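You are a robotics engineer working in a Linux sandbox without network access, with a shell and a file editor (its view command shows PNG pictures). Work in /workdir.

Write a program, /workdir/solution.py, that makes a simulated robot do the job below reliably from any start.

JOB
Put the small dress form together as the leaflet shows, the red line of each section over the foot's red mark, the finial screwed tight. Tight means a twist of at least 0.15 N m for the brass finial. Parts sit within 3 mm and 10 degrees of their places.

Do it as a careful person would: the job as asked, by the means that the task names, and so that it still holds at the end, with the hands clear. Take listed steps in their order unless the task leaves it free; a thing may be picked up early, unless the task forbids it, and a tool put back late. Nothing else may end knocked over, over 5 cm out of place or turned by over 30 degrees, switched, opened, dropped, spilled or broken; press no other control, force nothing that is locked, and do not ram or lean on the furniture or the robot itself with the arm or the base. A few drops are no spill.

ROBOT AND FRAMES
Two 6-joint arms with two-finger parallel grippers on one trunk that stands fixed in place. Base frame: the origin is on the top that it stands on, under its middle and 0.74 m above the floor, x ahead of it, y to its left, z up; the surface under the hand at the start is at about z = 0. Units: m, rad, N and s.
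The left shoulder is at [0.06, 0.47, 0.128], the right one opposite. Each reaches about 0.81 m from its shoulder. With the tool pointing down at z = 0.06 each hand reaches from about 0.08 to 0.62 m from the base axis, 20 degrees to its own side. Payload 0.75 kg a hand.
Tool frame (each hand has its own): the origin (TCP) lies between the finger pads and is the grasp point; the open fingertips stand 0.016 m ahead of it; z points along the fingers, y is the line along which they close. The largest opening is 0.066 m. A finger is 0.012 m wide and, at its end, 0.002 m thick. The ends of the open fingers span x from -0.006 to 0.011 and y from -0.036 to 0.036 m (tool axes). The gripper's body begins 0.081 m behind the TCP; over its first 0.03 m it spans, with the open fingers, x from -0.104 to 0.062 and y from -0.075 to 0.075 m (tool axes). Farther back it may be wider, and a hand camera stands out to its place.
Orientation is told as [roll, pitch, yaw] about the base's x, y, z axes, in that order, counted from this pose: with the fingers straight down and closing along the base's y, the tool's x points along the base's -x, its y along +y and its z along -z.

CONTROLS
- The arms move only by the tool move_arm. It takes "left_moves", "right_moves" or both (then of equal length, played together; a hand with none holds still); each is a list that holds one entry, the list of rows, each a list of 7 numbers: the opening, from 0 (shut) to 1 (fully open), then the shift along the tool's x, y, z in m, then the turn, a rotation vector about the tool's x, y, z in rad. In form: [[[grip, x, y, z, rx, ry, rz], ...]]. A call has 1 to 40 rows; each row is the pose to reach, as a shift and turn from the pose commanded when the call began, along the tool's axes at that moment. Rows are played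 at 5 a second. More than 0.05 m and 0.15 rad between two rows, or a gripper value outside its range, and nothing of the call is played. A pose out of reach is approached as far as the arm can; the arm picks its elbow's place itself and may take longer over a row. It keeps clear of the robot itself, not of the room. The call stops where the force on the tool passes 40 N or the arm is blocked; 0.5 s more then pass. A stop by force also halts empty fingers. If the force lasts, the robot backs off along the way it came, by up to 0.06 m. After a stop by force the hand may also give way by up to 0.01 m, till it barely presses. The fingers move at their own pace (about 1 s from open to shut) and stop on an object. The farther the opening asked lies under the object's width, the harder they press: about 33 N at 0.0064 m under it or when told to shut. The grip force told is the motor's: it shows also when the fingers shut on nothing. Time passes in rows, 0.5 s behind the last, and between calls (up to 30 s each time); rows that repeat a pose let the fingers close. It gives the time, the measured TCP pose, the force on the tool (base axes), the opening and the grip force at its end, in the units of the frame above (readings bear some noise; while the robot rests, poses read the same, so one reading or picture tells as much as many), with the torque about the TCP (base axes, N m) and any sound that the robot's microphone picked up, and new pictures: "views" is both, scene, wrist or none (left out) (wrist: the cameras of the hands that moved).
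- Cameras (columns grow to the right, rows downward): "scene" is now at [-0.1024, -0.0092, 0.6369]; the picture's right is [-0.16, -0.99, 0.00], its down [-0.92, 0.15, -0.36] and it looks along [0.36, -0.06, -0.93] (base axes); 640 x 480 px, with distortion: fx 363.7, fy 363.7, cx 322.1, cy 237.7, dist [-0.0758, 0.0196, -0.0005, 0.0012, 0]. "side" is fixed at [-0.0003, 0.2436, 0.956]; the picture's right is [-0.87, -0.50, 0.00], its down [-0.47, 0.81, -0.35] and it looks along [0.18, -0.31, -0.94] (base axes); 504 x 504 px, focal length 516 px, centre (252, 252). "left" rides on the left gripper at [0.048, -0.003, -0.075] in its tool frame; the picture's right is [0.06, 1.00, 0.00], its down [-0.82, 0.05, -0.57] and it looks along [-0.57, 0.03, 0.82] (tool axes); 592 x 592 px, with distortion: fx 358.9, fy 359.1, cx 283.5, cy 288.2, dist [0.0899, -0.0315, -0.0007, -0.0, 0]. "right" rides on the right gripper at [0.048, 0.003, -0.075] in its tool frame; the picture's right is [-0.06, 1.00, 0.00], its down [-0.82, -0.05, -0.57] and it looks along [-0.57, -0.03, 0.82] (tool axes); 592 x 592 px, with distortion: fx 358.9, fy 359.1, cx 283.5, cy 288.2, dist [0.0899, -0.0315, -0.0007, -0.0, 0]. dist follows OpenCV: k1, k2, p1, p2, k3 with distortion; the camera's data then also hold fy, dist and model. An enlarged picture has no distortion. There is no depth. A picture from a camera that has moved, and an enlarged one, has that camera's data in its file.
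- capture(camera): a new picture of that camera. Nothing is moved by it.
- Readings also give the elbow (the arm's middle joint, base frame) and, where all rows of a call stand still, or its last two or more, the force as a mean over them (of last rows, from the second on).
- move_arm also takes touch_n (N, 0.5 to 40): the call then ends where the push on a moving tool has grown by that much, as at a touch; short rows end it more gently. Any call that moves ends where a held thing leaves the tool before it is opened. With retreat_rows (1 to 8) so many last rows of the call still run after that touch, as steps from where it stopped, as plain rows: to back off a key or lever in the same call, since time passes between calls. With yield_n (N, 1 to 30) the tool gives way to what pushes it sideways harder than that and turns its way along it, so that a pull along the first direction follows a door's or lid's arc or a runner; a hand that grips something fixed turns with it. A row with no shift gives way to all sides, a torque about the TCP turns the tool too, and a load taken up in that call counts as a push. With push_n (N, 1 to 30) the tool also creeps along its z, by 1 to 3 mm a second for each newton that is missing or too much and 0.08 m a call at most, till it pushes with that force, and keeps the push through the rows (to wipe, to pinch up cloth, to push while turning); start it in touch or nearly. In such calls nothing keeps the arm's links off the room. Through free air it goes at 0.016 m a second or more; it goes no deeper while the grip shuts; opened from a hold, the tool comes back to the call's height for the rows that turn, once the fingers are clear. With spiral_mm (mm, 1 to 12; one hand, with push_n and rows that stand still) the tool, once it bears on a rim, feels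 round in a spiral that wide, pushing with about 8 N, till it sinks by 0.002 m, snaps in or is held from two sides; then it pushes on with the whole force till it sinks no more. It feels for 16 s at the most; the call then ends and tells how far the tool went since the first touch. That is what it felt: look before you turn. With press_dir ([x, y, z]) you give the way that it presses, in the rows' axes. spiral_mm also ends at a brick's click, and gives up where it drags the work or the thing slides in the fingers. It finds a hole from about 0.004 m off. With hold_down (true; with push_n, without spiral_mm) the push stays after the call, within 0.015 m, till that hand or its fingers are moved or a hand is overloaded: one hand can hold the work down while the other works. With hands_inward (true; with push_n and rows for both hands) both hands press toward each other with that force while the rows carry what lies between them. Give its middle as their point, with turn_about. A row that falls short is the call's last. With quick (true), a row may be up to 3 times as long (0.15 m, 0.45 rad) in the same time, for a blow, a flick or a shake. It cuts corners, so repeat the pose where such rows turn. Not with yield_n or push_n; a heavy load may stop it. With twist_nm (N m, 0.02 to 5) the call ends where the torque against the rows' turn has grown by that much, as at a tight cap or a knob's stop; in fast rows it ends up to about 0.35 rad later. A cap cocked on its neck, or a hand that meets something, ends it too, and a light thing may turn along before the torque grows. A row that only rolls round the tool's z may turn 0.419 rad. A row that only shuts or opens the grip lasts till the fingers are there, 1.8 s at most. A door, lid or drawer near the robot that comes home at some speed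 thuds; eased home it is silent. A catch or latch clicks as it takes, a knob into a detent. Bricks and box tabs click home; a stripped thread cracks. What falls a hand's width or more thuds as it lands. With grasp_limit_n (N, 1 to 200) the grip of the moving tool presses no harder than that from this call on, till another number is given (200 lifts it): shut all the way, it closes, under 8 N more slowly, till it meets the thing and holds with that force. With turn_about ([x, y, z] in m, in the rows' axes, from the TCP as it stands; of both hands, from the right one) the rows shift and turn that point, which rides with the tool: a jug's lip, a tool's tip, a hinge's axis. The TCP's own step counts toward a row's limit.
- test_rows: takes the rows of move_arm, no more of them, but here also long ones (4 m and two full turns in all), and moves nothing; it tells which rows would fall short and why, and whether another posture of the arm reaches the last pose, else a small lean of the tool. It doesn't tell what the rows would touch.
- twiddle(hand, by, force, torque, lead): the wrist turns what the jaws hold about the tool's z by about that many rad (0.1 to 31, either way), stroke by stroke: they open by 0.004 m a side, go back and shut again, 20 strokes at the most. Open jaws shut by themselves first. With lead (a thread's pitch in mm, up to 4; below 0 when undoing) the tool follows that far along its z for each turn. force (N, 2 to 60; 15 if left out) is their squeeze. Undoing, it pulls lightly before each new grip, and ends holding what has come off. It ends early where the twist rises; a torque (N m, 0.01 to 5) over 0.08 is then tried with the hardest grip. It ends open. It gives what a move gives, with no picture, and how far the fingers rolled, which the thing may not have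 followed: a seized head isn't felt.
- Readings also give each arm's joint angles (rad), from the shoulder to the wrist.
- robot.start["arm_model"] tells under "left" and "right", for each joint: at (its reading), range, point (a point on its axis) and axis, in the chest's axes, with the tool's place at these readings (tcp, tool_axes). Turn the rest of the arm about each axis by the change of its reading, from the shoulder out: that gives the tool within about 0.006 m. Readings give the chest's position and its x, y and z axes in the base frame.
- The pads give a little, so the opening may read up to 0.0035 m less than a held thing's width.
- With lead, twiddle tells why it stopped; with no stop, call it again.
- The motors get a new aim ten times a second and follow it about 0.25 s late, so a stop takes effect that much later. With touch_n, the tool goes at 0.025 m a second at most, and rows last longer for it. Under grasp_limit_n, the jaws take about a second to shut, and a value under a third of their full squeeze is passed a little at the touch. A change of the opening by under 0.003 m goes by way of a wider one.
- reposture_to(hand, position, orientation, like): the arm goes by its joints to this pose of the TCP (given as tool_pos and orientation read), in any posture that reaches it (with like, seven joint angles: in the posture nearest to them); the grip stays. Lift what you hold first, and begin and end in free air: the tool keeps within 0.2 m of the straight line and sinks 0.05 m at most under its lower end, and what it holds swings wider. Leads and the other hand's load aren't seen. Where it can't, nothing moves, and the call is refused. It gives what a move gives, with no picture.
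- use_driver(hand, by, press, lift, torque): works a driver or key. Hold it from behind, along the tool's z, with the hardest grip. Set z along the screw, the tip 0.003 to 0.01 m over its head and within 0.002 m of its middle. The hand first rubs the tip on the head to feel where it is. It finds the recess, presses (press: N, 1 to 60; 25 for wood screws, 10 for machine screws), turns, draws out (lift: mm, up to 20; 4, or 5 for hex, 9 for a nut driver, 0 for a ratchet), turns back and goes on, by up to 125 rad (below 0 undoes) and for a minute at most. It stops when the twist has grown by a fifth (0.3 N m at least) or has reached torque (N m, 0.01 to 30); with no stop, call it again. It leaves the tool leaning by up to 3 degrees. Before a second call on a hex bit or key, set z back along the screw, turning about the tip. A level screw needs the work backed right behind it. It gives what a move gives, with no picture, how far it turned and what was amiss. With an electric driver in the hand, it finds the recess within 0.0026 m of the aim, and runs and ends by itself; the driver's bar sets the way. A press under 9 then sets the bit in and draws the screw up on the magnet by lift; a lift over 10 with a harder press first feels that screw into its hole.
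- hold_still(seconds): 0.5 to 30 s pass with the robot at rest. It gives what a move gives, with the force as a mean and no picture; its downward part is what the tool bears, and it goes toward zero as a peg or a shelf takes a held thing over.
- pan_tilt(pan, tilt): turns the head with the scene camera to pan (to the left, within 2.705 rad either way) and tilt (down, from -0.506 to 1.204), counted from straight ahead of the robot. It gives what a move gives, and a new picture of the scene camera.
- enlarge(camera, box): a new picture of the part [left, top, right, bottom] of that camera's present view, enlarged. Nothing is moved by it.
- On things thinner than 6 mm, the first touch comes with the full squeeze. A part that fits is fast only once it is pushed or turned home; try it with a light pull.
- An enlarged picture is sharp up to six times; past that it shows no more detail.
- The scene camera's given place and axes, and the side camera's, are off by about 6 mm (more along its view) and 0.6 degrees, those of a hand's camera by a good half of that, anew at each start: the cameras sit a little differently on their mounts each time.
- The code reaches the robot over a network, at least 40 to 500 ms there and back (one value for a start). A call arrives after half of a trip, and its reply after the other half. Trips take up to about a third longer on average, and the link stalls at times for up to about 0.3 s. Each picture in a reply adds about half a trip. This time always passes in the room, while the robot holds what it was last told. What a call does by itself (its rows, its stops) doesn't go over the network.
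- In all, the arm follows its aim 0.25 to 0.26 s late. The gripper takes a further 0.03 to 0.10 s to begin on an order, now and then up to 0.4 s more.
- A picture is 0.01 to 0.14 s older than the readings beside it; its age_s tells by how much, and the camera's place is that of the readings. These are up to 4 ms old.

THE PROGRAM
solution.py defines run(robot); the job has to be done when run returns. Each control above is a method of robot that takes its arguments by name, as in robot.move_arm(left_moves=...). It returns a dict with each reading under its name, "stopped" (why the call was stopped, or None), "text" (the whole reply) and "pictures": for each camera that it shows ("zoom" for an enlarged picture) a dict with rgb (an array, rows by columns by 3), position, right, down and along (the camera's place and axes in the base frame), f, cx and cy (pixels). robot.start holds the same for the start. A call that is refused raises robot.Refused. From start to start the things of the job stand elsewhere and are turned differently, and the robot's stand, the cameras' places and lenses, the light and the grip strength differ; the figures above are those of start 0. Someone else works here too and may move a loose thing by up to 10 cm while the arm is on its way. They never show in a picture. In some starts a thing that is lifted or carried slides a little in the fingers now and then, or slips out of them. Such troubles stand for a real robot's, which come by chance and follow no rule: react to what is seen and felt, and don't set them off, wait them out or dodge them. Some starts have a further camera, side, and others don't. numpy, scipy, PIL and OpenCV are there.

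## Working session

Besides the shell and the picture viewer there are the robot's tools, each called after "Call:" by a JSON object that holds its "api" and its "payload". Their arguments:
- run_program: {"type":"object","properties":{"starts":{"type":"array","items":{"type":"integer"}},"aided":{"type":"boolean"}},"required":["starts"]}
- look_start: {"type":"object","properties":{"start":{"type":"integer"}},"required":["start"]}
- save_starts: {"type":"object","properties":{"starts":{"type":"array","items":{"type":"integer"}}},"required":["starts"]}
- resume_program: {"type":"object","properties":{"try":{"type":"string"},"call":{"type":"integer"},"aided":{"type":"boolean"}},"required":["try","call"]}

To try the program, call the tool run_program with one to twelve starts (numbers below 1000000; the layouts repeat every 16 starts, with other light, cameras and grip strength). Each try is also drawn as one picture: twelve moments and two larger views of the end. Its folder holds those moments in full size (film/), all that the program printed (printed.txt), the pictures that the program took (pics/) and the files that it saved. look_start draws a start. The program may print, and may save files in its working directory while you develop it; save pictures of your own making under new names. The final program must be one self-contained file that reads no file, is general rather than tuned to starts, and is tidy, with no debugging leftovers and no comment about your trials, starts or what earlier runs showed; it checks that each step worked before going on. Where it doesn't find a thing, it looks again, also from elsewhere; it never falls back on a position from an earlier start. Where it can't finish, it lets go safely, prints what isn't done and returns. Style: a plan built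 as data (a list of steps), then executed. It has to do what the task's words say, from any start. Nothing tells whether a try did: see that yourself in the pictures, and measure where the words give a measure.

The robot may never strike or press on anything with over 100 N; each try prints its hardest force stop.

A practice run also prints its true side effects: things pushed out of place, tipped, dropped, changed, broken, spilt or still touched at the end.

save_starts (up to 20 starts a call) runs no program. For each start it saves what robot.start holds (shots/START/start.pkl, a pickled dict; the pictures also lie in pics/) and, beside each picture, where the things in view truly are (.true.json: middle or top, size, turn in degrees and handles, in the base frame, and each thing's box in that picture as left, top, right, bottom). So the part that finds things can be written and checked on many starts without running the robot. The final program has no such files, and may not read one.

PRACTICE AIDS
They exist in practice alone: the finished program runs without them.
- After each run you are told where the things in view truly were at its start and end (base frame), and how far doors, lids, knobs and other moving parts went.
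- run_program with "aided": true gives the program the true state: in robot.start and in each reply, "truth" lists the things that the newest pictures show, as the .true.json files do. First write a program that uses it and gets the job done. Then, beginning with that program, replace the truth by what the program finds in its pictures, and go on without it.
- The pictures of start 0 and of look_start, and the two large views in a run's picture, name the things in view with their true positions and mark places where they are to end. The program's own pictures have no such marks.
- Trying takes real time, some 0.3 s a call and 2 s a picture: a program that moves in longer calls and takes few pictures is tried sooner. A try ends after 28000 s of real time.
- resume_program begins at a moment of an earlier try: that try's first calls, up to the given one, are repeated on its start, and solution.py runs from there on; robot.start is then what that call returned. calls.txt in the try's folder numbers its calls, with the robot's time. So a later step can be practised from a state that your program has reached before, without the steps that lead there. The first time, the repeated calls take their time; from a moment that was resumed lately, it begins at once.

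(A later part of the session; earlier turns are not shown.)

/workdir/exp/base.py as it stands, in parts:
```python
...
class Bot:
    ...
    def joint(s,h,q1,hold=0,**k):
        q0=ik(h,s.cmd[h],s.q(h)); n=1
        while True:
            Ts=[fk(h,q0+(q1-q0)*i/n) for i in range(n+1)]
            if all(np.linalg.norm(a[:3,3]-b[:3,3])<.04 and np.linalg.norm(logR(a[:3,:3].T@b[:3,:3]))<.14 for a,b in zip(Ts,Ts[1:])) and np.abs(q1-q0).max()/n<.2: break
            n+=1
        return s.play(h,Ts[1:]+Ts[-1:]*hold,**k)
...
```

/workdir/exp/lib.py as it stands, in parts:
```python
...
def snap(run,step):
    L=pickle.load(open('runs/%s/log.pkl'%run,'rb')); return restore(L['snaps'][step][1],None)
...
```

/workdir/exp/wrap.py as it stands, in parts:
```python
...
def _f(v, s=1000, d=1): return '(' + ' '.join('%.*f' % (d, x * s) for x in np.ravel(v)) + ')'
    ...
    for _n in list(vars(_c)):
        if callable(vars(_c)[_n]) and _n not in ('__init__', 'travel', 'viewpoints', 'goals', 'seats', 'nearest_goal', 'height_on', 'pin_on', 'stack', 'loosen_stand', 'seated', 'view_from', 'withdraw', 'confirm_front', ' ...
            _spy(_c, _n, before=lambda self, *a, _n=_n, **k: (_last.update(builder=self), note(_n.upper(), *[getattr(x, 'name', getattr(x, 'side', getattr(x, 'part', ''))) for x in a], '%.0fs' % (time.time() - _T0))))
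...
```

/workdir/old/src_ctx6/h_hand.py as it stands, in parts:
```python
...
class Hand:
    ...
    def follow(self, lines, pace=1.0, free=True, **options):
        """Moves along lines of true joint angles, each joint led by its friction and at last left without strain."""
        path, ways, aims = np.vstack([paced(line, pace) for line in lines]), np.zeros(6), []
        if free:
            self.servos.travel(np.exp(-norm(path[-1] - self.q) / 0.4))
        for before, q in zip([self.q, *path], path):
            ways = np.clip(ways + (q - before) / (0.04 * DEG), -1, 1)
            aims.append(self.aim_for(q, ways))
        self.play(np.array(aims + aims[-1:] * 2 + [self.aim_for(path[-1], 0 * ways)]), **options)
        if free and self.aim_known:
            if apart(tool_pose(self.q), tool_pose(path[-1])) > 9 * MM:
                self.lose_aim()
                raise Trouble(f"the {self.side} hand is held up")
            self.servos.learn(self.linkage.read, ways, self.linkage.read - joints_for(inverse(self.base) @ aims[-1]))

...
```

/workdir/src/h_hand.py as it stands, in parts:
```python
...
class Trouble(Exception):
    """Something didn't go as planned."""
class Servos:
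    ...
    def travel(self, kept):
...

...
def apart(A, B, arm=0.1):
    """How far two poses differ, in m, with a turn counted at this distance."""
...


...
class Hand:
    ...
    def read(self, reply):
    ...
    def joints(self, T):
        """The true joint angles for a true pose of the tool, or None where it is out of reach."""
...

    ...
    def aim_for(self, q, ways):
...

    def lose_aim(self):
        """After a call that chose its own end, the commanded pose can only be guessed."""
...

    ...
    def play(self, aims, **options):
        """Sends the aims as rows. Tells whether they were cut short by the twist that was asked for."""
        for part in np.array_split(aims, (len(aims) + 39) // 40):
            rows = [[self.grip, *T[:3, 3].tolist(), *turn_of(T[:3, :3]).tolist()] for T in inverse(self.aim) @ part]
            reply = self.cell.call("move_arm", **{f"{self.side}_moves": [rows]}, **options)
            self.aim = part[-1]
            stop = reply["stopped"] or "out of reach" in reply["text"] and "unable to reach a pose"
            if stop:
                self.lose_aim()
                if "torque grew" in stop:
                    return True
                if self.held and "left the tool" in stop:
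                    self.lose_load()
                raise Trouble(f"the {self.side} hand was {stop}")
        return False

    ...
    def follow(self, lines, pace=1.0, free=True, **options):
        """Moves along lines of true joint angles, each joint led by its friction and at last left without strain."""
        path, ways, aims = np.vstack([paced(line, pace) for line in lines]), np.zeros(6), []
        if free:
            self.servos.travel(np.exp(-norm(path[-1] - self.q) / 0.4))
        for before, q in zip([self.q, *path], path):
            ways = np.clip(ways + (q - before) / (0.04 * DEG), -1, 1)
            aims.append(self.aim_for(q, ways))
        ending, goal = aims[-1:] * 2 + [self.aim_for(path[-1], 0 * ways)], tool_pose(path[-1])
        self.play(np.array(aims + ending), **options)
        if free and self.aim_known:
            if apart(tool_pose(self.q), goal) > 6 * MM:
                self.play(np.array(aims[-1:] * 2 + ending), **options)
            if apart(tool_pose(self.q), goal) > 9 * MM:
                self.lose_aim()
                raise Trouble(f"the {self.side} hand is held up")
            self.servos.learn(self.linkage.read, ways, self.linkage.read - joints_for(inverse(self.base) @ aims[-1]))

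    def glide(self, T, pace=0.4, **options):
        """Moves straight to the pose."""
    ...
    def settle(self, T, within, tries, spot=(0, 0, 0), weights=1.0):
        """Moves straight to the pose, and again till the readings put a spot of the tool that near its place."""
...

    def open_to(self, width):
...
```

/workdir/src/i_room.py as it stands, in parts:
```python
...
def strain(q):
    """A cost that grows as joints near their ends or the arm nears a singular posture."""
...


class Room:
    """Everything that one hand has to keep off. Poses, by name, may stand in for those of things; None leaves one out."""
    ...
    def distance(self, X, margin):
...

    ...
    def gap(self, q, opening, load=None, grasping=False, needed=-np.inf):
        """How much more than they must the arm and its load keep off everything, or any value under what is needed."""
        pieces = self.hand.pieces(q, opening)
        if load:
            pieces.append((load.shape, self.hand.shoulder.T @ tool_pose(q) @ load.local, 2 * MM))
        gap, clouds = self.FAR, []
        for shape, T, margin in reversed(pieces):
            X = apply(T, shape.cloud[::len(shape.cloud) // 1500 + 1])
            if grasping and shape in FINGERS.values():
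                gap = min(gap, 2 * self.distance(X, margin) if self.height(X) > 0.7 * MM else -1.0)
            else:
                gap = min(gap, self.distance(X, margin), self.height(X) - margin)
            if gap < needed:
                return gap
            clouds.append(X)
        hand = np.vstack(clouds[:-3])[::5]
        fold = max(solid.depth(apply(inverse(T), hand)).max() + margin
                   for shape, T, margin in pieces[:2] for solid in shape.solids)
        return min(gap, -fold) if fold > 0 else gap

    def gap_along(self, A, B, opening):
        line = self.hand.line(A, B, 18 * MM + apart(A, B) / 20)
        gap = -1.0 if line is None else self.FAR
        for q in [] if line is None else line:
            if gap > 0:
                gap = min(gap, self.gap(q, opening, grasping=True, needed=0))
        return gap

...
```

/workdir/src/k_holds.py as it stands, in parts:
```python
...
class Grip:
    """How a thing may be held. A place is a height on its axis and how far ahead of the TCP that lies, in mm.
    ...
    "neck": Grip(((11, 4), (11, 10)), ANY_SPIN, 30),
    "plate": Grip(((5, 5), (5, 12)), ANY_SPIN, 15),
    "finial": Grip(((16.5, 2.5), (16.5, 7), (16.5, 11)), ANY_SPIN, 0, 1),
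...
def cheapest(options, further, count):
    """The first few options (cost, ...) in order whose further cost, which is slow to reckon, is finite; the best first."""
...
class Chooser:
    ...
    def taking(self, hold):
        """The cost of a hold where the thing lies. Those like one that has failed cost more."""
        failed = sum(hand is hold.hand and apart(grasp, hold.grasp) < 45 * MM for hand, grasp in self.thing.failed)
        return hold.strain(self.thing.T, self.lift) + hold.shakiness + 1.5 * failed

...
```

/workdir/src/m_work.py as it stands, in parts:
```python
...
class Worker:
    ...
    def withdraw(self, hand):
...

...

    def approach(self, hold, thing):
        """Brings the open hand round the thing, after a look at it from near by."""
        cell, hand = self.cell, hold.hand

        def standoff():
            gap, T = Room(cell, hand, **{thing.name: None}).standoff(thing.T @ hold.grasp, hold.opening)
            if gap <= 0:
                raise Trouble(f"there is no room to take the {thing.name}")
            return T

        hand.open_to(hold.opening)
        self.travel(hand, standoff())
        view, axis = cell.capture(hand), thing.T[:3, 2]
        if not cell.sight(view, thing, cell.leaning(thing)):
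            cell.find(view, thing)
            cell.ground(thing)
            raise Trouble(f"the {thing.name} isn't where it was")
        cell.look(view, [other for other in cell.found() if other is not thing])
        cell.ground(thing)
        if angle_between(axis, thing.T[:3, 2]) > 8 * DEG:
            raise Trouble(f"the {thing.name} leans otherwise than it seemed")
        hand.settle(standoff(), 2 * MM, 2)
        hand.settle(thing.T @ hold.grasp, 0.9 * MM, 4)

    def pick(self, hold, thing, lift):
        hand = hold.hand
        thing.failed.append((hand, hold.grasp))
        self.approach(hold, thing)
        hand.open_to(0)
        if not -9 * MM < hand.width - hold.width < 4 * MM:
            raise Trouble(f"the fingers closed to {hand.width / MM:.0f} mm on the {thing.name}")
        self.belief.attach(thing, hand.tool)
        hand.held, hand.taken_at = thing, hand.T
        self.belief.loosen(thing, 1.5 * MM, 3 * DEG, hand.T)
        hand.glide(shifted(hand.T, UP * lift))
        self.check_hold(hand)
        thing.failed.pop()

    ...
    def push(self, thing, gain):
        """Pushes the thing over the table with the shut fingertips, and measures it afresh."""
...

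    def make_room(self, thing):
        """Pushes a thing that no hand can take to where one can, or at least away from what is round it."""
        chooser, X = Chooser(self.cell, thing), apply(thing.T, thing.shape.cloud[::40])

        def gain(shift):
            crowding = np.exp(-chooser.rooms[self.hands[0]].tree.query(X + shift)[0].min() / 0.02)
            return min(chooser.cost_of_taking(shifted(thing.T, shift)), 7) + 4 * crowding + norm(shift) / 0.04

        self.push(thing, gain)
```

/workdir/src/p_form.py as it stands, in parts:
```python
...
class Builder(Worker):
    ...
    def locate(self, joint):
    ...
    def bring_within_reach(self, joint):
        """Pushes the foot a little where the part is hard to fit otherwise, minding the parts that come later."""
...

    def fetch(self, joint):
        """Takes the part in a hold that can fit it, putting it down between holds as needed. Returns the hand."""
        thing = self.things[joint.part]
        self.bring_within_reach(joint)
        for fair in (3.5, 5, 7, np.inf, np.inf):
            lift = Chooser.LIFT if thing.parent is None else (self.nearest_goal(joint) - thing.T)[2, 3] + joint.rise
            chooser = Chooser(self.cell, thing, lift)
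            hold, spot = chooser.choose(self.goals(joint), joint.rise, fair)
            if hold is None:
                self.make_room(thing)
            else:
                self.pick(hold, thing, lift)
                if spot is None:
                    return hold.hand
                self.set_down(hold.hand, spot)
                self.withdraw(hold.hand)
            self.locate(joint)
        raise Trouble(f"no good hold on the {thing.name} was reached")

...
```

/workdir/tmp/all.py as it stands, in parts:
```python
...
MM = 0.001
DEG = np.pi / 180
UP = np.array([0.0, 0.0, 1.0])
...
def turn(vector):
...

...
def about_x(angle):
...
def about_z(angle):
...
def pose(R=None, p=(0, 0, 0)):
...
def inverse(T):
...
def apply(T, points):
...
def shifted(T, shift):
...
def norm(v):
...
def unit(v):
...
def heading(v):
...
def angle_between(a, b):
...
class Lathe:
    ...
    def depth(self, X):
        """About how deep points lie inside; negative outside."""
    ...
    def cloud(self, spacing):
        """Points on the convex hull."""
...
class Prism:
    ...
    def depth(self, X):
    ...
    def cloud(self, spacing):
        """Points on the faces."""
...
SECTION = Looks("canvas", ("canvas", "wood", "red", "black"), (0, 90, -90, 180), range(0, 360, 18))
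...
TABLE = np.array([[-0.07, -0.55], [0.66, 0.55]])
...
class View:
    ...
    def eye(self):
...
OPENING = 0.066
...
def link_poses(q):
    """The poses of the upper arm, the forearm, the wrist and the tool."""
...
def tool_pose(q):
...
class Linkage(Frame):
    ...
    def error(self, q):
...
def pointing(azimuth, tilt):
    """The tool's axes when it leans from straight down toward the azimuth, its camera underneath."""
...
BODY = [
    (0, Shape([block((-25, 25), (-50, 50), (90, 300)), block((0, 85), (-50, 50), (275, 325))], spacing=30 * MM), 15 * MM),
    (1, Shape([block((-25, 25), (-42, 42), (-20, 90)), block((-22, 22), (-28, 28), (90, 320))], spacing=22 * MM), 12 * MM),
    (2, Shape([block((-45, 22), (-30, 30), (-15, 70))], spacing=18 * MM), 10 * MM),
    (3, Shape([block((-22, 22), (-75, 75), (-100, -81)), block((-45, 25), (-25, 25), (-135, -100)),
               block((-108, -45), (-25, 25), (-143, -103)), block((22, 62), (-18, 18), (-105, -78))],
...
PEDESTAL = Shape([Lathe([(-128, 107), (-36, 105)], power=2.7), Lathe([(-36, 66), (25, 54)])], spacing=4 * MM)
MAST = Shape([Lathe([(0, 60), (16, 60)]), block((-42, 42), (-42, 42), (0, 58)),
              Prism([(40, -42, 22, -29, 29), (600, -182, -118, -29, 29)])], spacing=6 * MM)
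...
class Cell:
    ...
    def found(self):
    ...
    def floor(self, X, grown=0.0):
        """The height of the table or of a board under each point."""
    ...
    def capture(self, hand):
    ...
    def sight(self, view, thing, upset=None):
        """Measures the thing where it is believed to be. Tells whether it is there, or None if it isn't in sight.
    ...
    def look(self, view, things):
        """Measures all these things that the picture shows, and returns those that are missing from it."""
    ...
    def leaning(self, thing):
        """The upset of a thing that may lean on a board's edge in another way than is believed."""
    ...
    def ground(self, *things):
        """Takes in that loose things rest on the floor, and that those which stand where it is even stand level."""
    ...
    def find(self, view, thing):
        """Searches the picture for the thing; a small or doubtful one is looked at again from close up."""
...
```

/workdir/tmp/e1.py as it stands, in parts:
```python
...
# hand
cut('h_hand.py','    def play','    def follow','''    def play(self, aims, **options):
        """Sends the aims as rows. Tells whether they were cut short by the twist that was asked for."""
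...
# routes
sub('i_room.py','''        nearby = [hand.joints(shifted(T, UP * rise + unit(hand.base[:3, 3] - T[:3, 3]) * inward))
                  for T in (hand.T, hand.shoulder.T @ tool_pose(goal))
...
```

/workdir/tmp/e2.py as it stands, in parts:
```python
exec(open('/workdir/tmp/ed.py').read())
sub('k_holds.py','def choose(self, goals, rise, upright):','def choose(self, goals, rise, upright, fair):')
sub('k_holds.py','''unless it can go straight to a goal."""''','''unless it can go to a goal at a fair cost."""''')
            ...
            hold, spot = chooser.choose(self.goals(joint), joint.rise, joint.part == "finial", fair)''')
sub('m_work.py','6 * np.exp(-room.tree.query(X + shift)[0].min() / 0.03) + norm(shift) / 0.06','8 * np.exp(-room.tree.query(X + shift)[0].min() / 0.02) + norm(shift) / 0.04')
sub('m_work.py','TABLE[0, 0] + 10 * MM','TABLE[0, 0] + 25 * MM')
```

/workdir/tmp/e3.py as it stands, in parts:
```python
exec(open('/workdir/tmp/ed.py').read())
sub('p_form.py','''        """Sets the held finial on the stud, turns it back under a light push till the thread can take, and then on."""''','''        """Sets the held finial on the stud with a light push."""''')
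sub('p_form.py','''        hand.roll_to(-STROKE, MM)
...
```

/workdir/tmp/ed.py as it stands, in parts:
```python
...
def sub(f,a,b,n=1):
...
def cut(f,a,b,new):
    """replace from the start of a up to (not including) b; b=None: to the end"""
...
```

View /workdir/runs/019_start60/film.png

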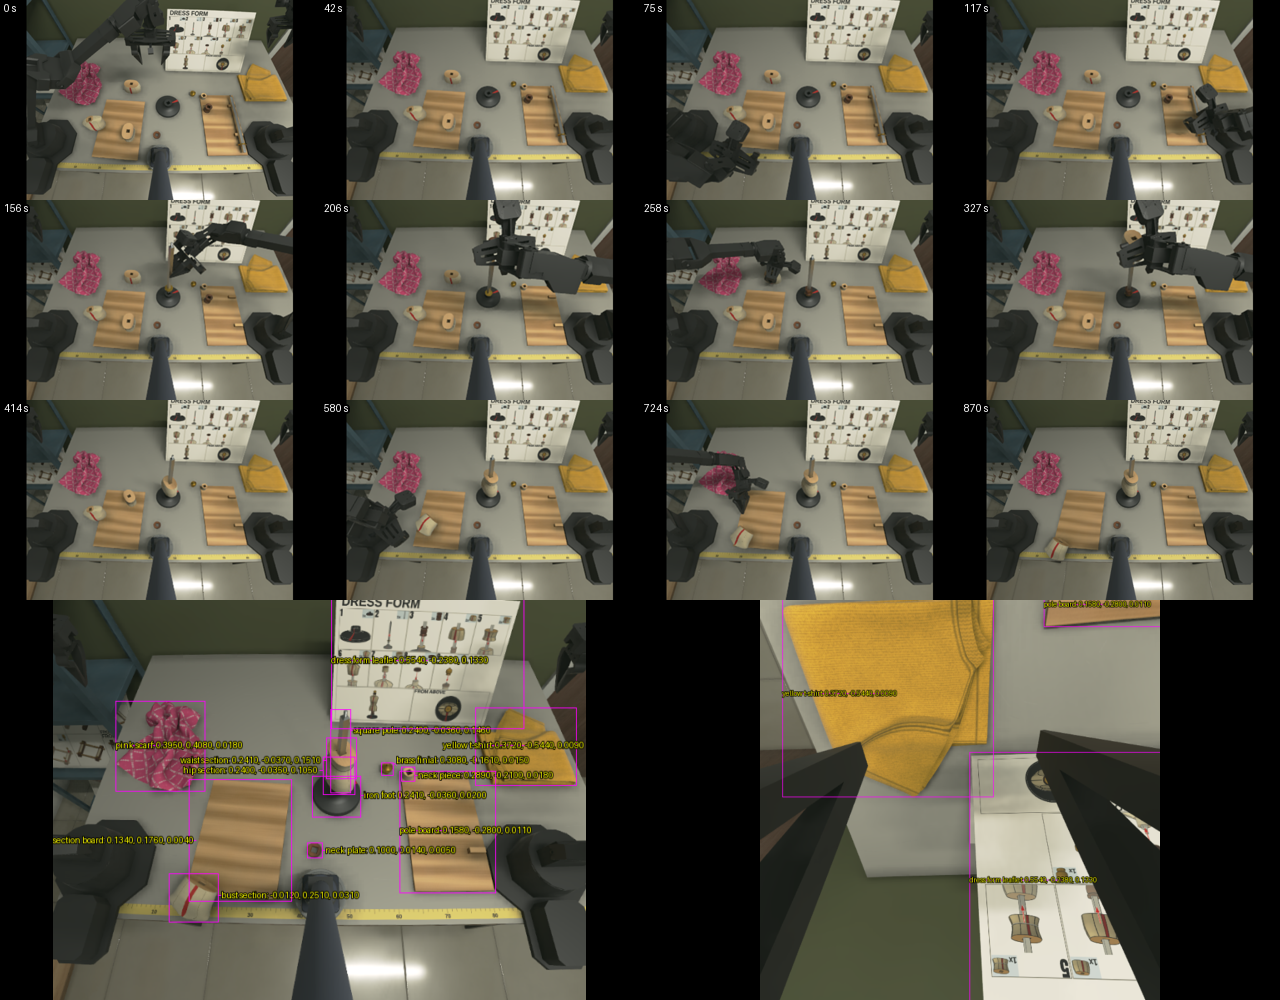

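```bash
cd /workdir; export LC_ALL=C OMP_NUM_THREADS=1; python - <<'E'
exec(open('/workdir/tmp/ed.py').read())
# held-up tolerance grows with the reach
cut('h_hand.py','        ending, goal = aims','                self.lose_aim()\n                raise Trouble(f"the {self.side} hand is held up")','''        self.play(np.array(aims + aims[-1:] * 2 + [self.aim_for(path[-1], 0 * ways)]), **options)
        if free and self.aim_known:
            goal = tool_pose(path[-1])
            if apart(tool_pose(self.q), goal) > 6 * MM + 0.03 * norm(goal[:2, 3]) ** 2:
''')
# the robot's own keep-clear goes by its readings
cut('i_room.py','        hand = np.vstack(clouds[:-3])[::5]','    def gap_along','''        barred = self.barred(q, np.vstack(clouds[-5 - 1:-3])[::2])
        return min(gap, -barred) if barred > 0 else gap

    def barred(self, q, X):
        """How deep points of the hand, where the readings put them, lie in the space that the robot keeps it out of."""
        hand = self.hand
        links = [hand.base @ T for T in link_poses(q - hand.linkage.error(q))]
        X = apply(links[3] @ inverse(hand.shoulder.T @ tool_pose(q)), X)
        own = [(shape, links[link], margin) for link, shape, margin in BODY[:2]]
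        own += [(PEDESTAL, hand.base, 4 * MM), (MAST, np.eye(4), 4 * MM)]
        return max(solid.depth(apply(inverse(T), X)).max() + margin for shape, T, margin in own for solid in shape.solids)

''')
sub('i_room.py','clouds[-5 - 1:-3]','clouds[-6:-3]')
sub('k_holds.py','''"plate": Grip(((5, 5), (5, 12)), ''','''"plate": Grip(((5, 5), (5, 11), (5, 15)), ''')
sub('k_holds.py','''        """The cost of a hold where the thing lies. Those like one that has failed cost more."""''','''        """The cost of a hold where the thing lies. Those like one that has failed cost more, and at last are given up."""''')
sub('k_holds.py','''hold.shakiness + 1.5 * failed''','''hold.shakiness + (1.5 * failed if failed < 3 else np.inf)''')
cut('m_work.py','    def make_room(self',None,'''    def make_room(self, thing, cost):
        """Pushes a thing to where its pose costs less, or at least away from what is round it and from the table's edge."""
        room, X = Room(self.cell, self.hands[0], **{thing.name: None}), apply(thing.T, thing.shape.cloud[::40])

        def gain(shift):
            free = min(room.tree.query(X + shift)[0].min(), (X + shift)[:, 0].min() - TABLE[0, 0] - 30 * MM)
            remote = norm((thing.middle + shift)[:2] - [0.18, np.sign(thing.middle[1]) * 0.17])
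            return min(cost(shifted(thing.T, shift)), 7) + 4 * np.exp(-free / 0.02) + (norm(shift) + 1.3 * remote) / 0.04

        self.push(thing, gain)
        thing.failed.clear()

    def tipping(self, thing, T, ahead):
        """The poses of the thing as it tips from T onto the face that lies ahead, and the path of a spot on its top."""
        X, middle, along = apply(T, thing.shape.cloud), apply(T, thing.shape.middle), thing.shape.cloud @ ahead
        way = unit(T[:3, :3] @ ahead * [1, 1, 0])
        hinge, pivot = np.cross(UP, way), X[np.argmax(X @ (way - UP))]
        band = X[(abs(along.max() - along - 10 * MM) < 1.5 * MM) & (abs((X - middle) @ hinge) < 4 * MM)]
        spot = band[band[:, 2].argmax()]
        spot = spot - hinge * ((spot - middle) @ hinge)
        poses, path = [], []
        for angle in np.linspace(0, angle_between(T[:3, :3] @ ahead, -UP), 10):
            M = pose(turn(hinge * angle), pivot) @ pose(None, -pivot)
            Y = apply(M, X)
            M = shifted(M, -UP * (Y[:, 2] - self.cell.floor(Y)).min())
            poses.append(M @ T)
            path.append(apply(M, spot))
        press = np.array([1, 1, 1, 1, 1, 1, 0.7, 0.3, 0, 0]) * 4 * MM
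        return poses, np.vstack([spot + UP * 6 * MM, path - np.outer(press, UP), path[-1] + (way + UP) * 12 * MM]), way

    def choose_tipping(self, thing, T, rooms):
        """The cost, the hand, the face to come down and the tool's axes, for tipping the thing nearer to upright."""
        options = []
        for ahead in [-UP] if T[2, 2] > -0.7 else [np.array([0, side, 0]) for side in (-1, 1)]:
            poses, path, way = self.tipping(thing, T, ahead)
            swept = np.vstack([apply(passed, thing.shape.cloud[::20]) for passed in poses[3::3]])
            if swept[:, 0].min() > TABLE[0, 0] + 20 * MM and rooms[self.hands[0]].distance(swept, 0) > 3 * MM:
                for hand, lean, aside, roll in itertools.product(self.hands, (25, 40), (0, 20, -20), (90, -90)):
                    R = about_z(heading(-way)) @ about_x(aside * DEG) @ pointing(0, lean * DEG) @ about_z(roll * DEG)
                    tools = [pose(R, tip - R[:, 2] * 16 * MM) for tip in path[[0, 5, -2, -1]]]
                    cost = max(strain(hand.joints(tool)) for tool in tools) + abs(aside) / 20 + lean / 60
                    options.append((cost, hand, ahead, R, tools))

        def risk(hand, ahead, R, tools):
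            gap = min(rooms[hand].standoff(tools[0], 0)[0], *(rooms[hand].gap_along(A, B, 0) for A, B in zip(tools, tools[1:])))
            return np.exp(-gap / (4 * MM)) if gap > 0 else np.inf

        return (*cheapest(options, risk, 3), (np.inf, None, None, None))[0][:4]

    def tip(self, thing):
        """Gives a fallen thing a quarter turn: the shut fingertips press on its top and draw it over its lower edge."""
        cell = self.cell
        rooms = {hand: Room(cell, hand, **{thing.name: None}) for hand in self.hands}
        _, hand, ahead, R = self.choose_tipping(thing, thing.T, rooms)
        if hand is None:
            return self.make_room(thing, lambda T: self.choose_tipping(thing, T, rooms)[0])

        def tools():
            return [pose(R, tip - R[:, 2] * 16 * MM) for tip in self.tipping(thing, thing.T, ahead)[1]]

        hand.open_to(OPENING)
        self.travel(hand, rooms[hand].standoff(tools()[0], 0)[1])
        self.inspect(hand, thing)
        hand.open_to(0)
        hand.settle(tools()[0], 1.2 * MM, 3)
        line = [hand.joints(tool) for tool in tools()]
        if any(q is None for q in line):
            raise Trouble(f"the {hand.side} hand can't tip the {thing.name}")
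        thing.found = False
        hand.follow([np.array([hand.q, *line[1:]])], 0.12, free=False)
        hand.glide(shifted(hand.T, -R[:, 2] * 50 * MM))
        self.withdraw(hand)
        hand.open_to(OPENING)
''')
cut('m_work.py','    def approach(self','    def pick(self','''    def inspect(self, hand, thing):
        """Looks at the thing from near by before it is touched. Raises unless it lies about as was planned for."""
        cell, view, axis = self.cell, self.cell.capture(hand), thing.T[:3, 2]
        if not cell.sight(view, thing, cell.leaning(thing)):
            cell.find(view, thing)
            cell.ground(thing)
            raise Trouble(f"the {thing.name} isn't where it was")
        cell.look(view, [other for other in cell.found() if other is not thing])
        cell.ground(thing)
        if angle_between(axis, thing.T[:3, 2]) > 8 * DEG:
            raise Trouble(f"the {thing.name} leans otherwise than it seemed")

    def approach(self, hold, thing):
        """Brings the open hand round the thing, after a look at it from near by."""
        hand = hold.hand

        def standoff():
            gap, T = Room(self.cell, hand, **{thing.name: None}).standoff(thing.T @ hold.grasp, hold.opening)
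            if gap <= 0:
                raise Trouble(f"there is no room to take the {thing.name}")
            return T

        hand.open_to(hold.opening)
        self.travel(hand, standoff())
        self.inspect(hand, thing)
        hand.settle(standoff(), 2 * MM, 2)
        hand.settle(thing.T @ hold.grasp, 0.9 * MM, 4)

''')
sub('p_form.py','''                self.make_room(thing)
''','''                self.make_room(thing, chooser.cost_of_taking)
''')
sub('p_form.py','''        self.bring_within_reach(joint)
        for fair''','''        self.bring_within_reach(joint)
        self.stand_up(joint)
        for fair''')
sub('p_form.py','''    def fetch(self, joint):''','''    def stand_up(self, joint):
        """A section that has fallen over is too wide for the fingers, so it is tipped till it stands."""
        thing = self.things[joint.part]
        for _ in range(5):
            if thing.looks is not SECTION or thing.T[2, 2] > 0.7:
                return
            self.tip(thing)
            self.locate(joint)
        raise Trouble(f"the {thing.name} doesn't stand up")

    def fetch(self, joint):''')
E
sed -i "s/'red_line_errors', 'over_finial')/'red_line_errors', 'over_finial', 'tipping', 'choose_tipping', 'inspect')/" exp/wrap.py
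./build.sh; cat > exp/p1.py <<'E'
exec(open("exp/lib.py").read())
b=snap('019_start60',8); t=b.things['bust']; rng=np.random.default_rng(0); out=[]
rooms={h:Room(b.cell,h,bust=None) for h in b.hands}; t0=time.time()
for k in range(60):
    R=about_z(rng.uniform(0,6.3))@about_x(rng.choice([-89,-100,95,180])*DEG); T=pose(R,np.r_[rng.uniform(-.01,.35),rng.uniform(-.1,.35),0]-R@t.shape.middle)
    X=apply(T,t.shape.cloud); T=shifted(T,-UP*(X[:,2]-b.cell.floor(X)).min()); X=apply(T,t.shape.cloud)
    if rooms[b.hands[0]].distance(X,0)<.002: continue
    c,h,a,_=b.choose_tipping(t,T,rooms); out.append('%s%s%.1f'%(_f(apply(T,t.shape.middle)[:2],d=0),h.side[0] if h else 'X',c))
print(*out,time.time()-t0)
E
python exp/p1.py; cat exp/snap.py; tail -15 exp/x_screw3.py
```

```text
(319 173)l0.4 (301 144)l0.5 (142 -87)Xinf (223 177)l0.5 (238 75)l0.5 (250 136)l0.7 (131 301)l0.4 (76 294)l0.5 (111 -32)r1.3 (73 -77)r0.8 (121 -53)r0.9 (149 330)l0.4 (143 179)l0.4 (156 241)Xinf (181 254)l0.4 (322 20)l1.1 (325 -82)Xinf (263 131)l0.5 (14 279)Xinf (145 335)Xinf (189 264)Xinf (139 268)Xinf (335 66)l0.7 (18 194)l0.5 (330 -43)Xinf (342 249)Xinf (87 288)l0.4 (56 296)l0.6 (318 153)l1.5 (179 136)Xinf (343 157)r1.7 (342 165)l0.5 (58 203)l0.4 (170 235)Xinf 5.556200981140137
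# usage: snap.py RUN CALL  -> tmp/snap.b64 (by replay)
exec(open('exp/replay.py').read())
b=replay('runs/'+sys.argv[1],int(sys.argv[2]))
open('tmp/snap_%s_%s.b64'%(sys.argv[1],sys.argv[2]),'w').write(base64.b64encode(snapshot(b)).decode())
print('\n'.join(_LOG['lines'][-8:]))

def experiment(b):
    hand, joint = b.hands[1], on_pole('finial', 262)
    hand.glide(shifted(hand.T, UP * 14 * MM))
    b.start_thread(hand, joint); b.run_down(hand, joint); b.tighten(hand, joint); b.let_go(hand); b.check_seat(hand, joint)
```

```bash
cd /workdir && ls && wc -l src/* && cat build.sh && ls runs | tail -30
```

```text
__pycache__
build.sh
exp
mkres.sh
old
pics
runs
shots
solution.py
src
start0
tmp
tools_m.py
tools_n.sh
   120 src/a_head.py
   156 src/b_shapes.py
    93 src/bb_belief.py
    82 src/c_things.py
   218 src/e_fit.py
   121 src/f_find.py
   106 src/g_arm.py
   200 src/h_hand.py
   117 src/i_room.py
   240 src/j_cell.py
   196 src/k_holds.py
   330 src/m_work.py
   348 src/p_form.py
    46 src/z_plan.py
  2373 total
#!/bin/sh
export LC_ALL=C
if [ "$1" = final ]; then cat src/*.py > solution.py; else cat src/*.py $1 exp/wrap.py > solution.py; fi
python -m py_compile solution.py
016_start41
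016_start42
016_start44
016_start45
017_start33
017_start34
018_start43
018_start46
018_start47
018_start48
018_start50
018_start52
018_start54
018_start55
018_start56
018_start57
018_start58
018_start61
019_start47
019_start49
019_start50
019_start51
019_start52
019_start54
019_start57
019_start60
019_start61
019_start62
019_start63
019_start64
```

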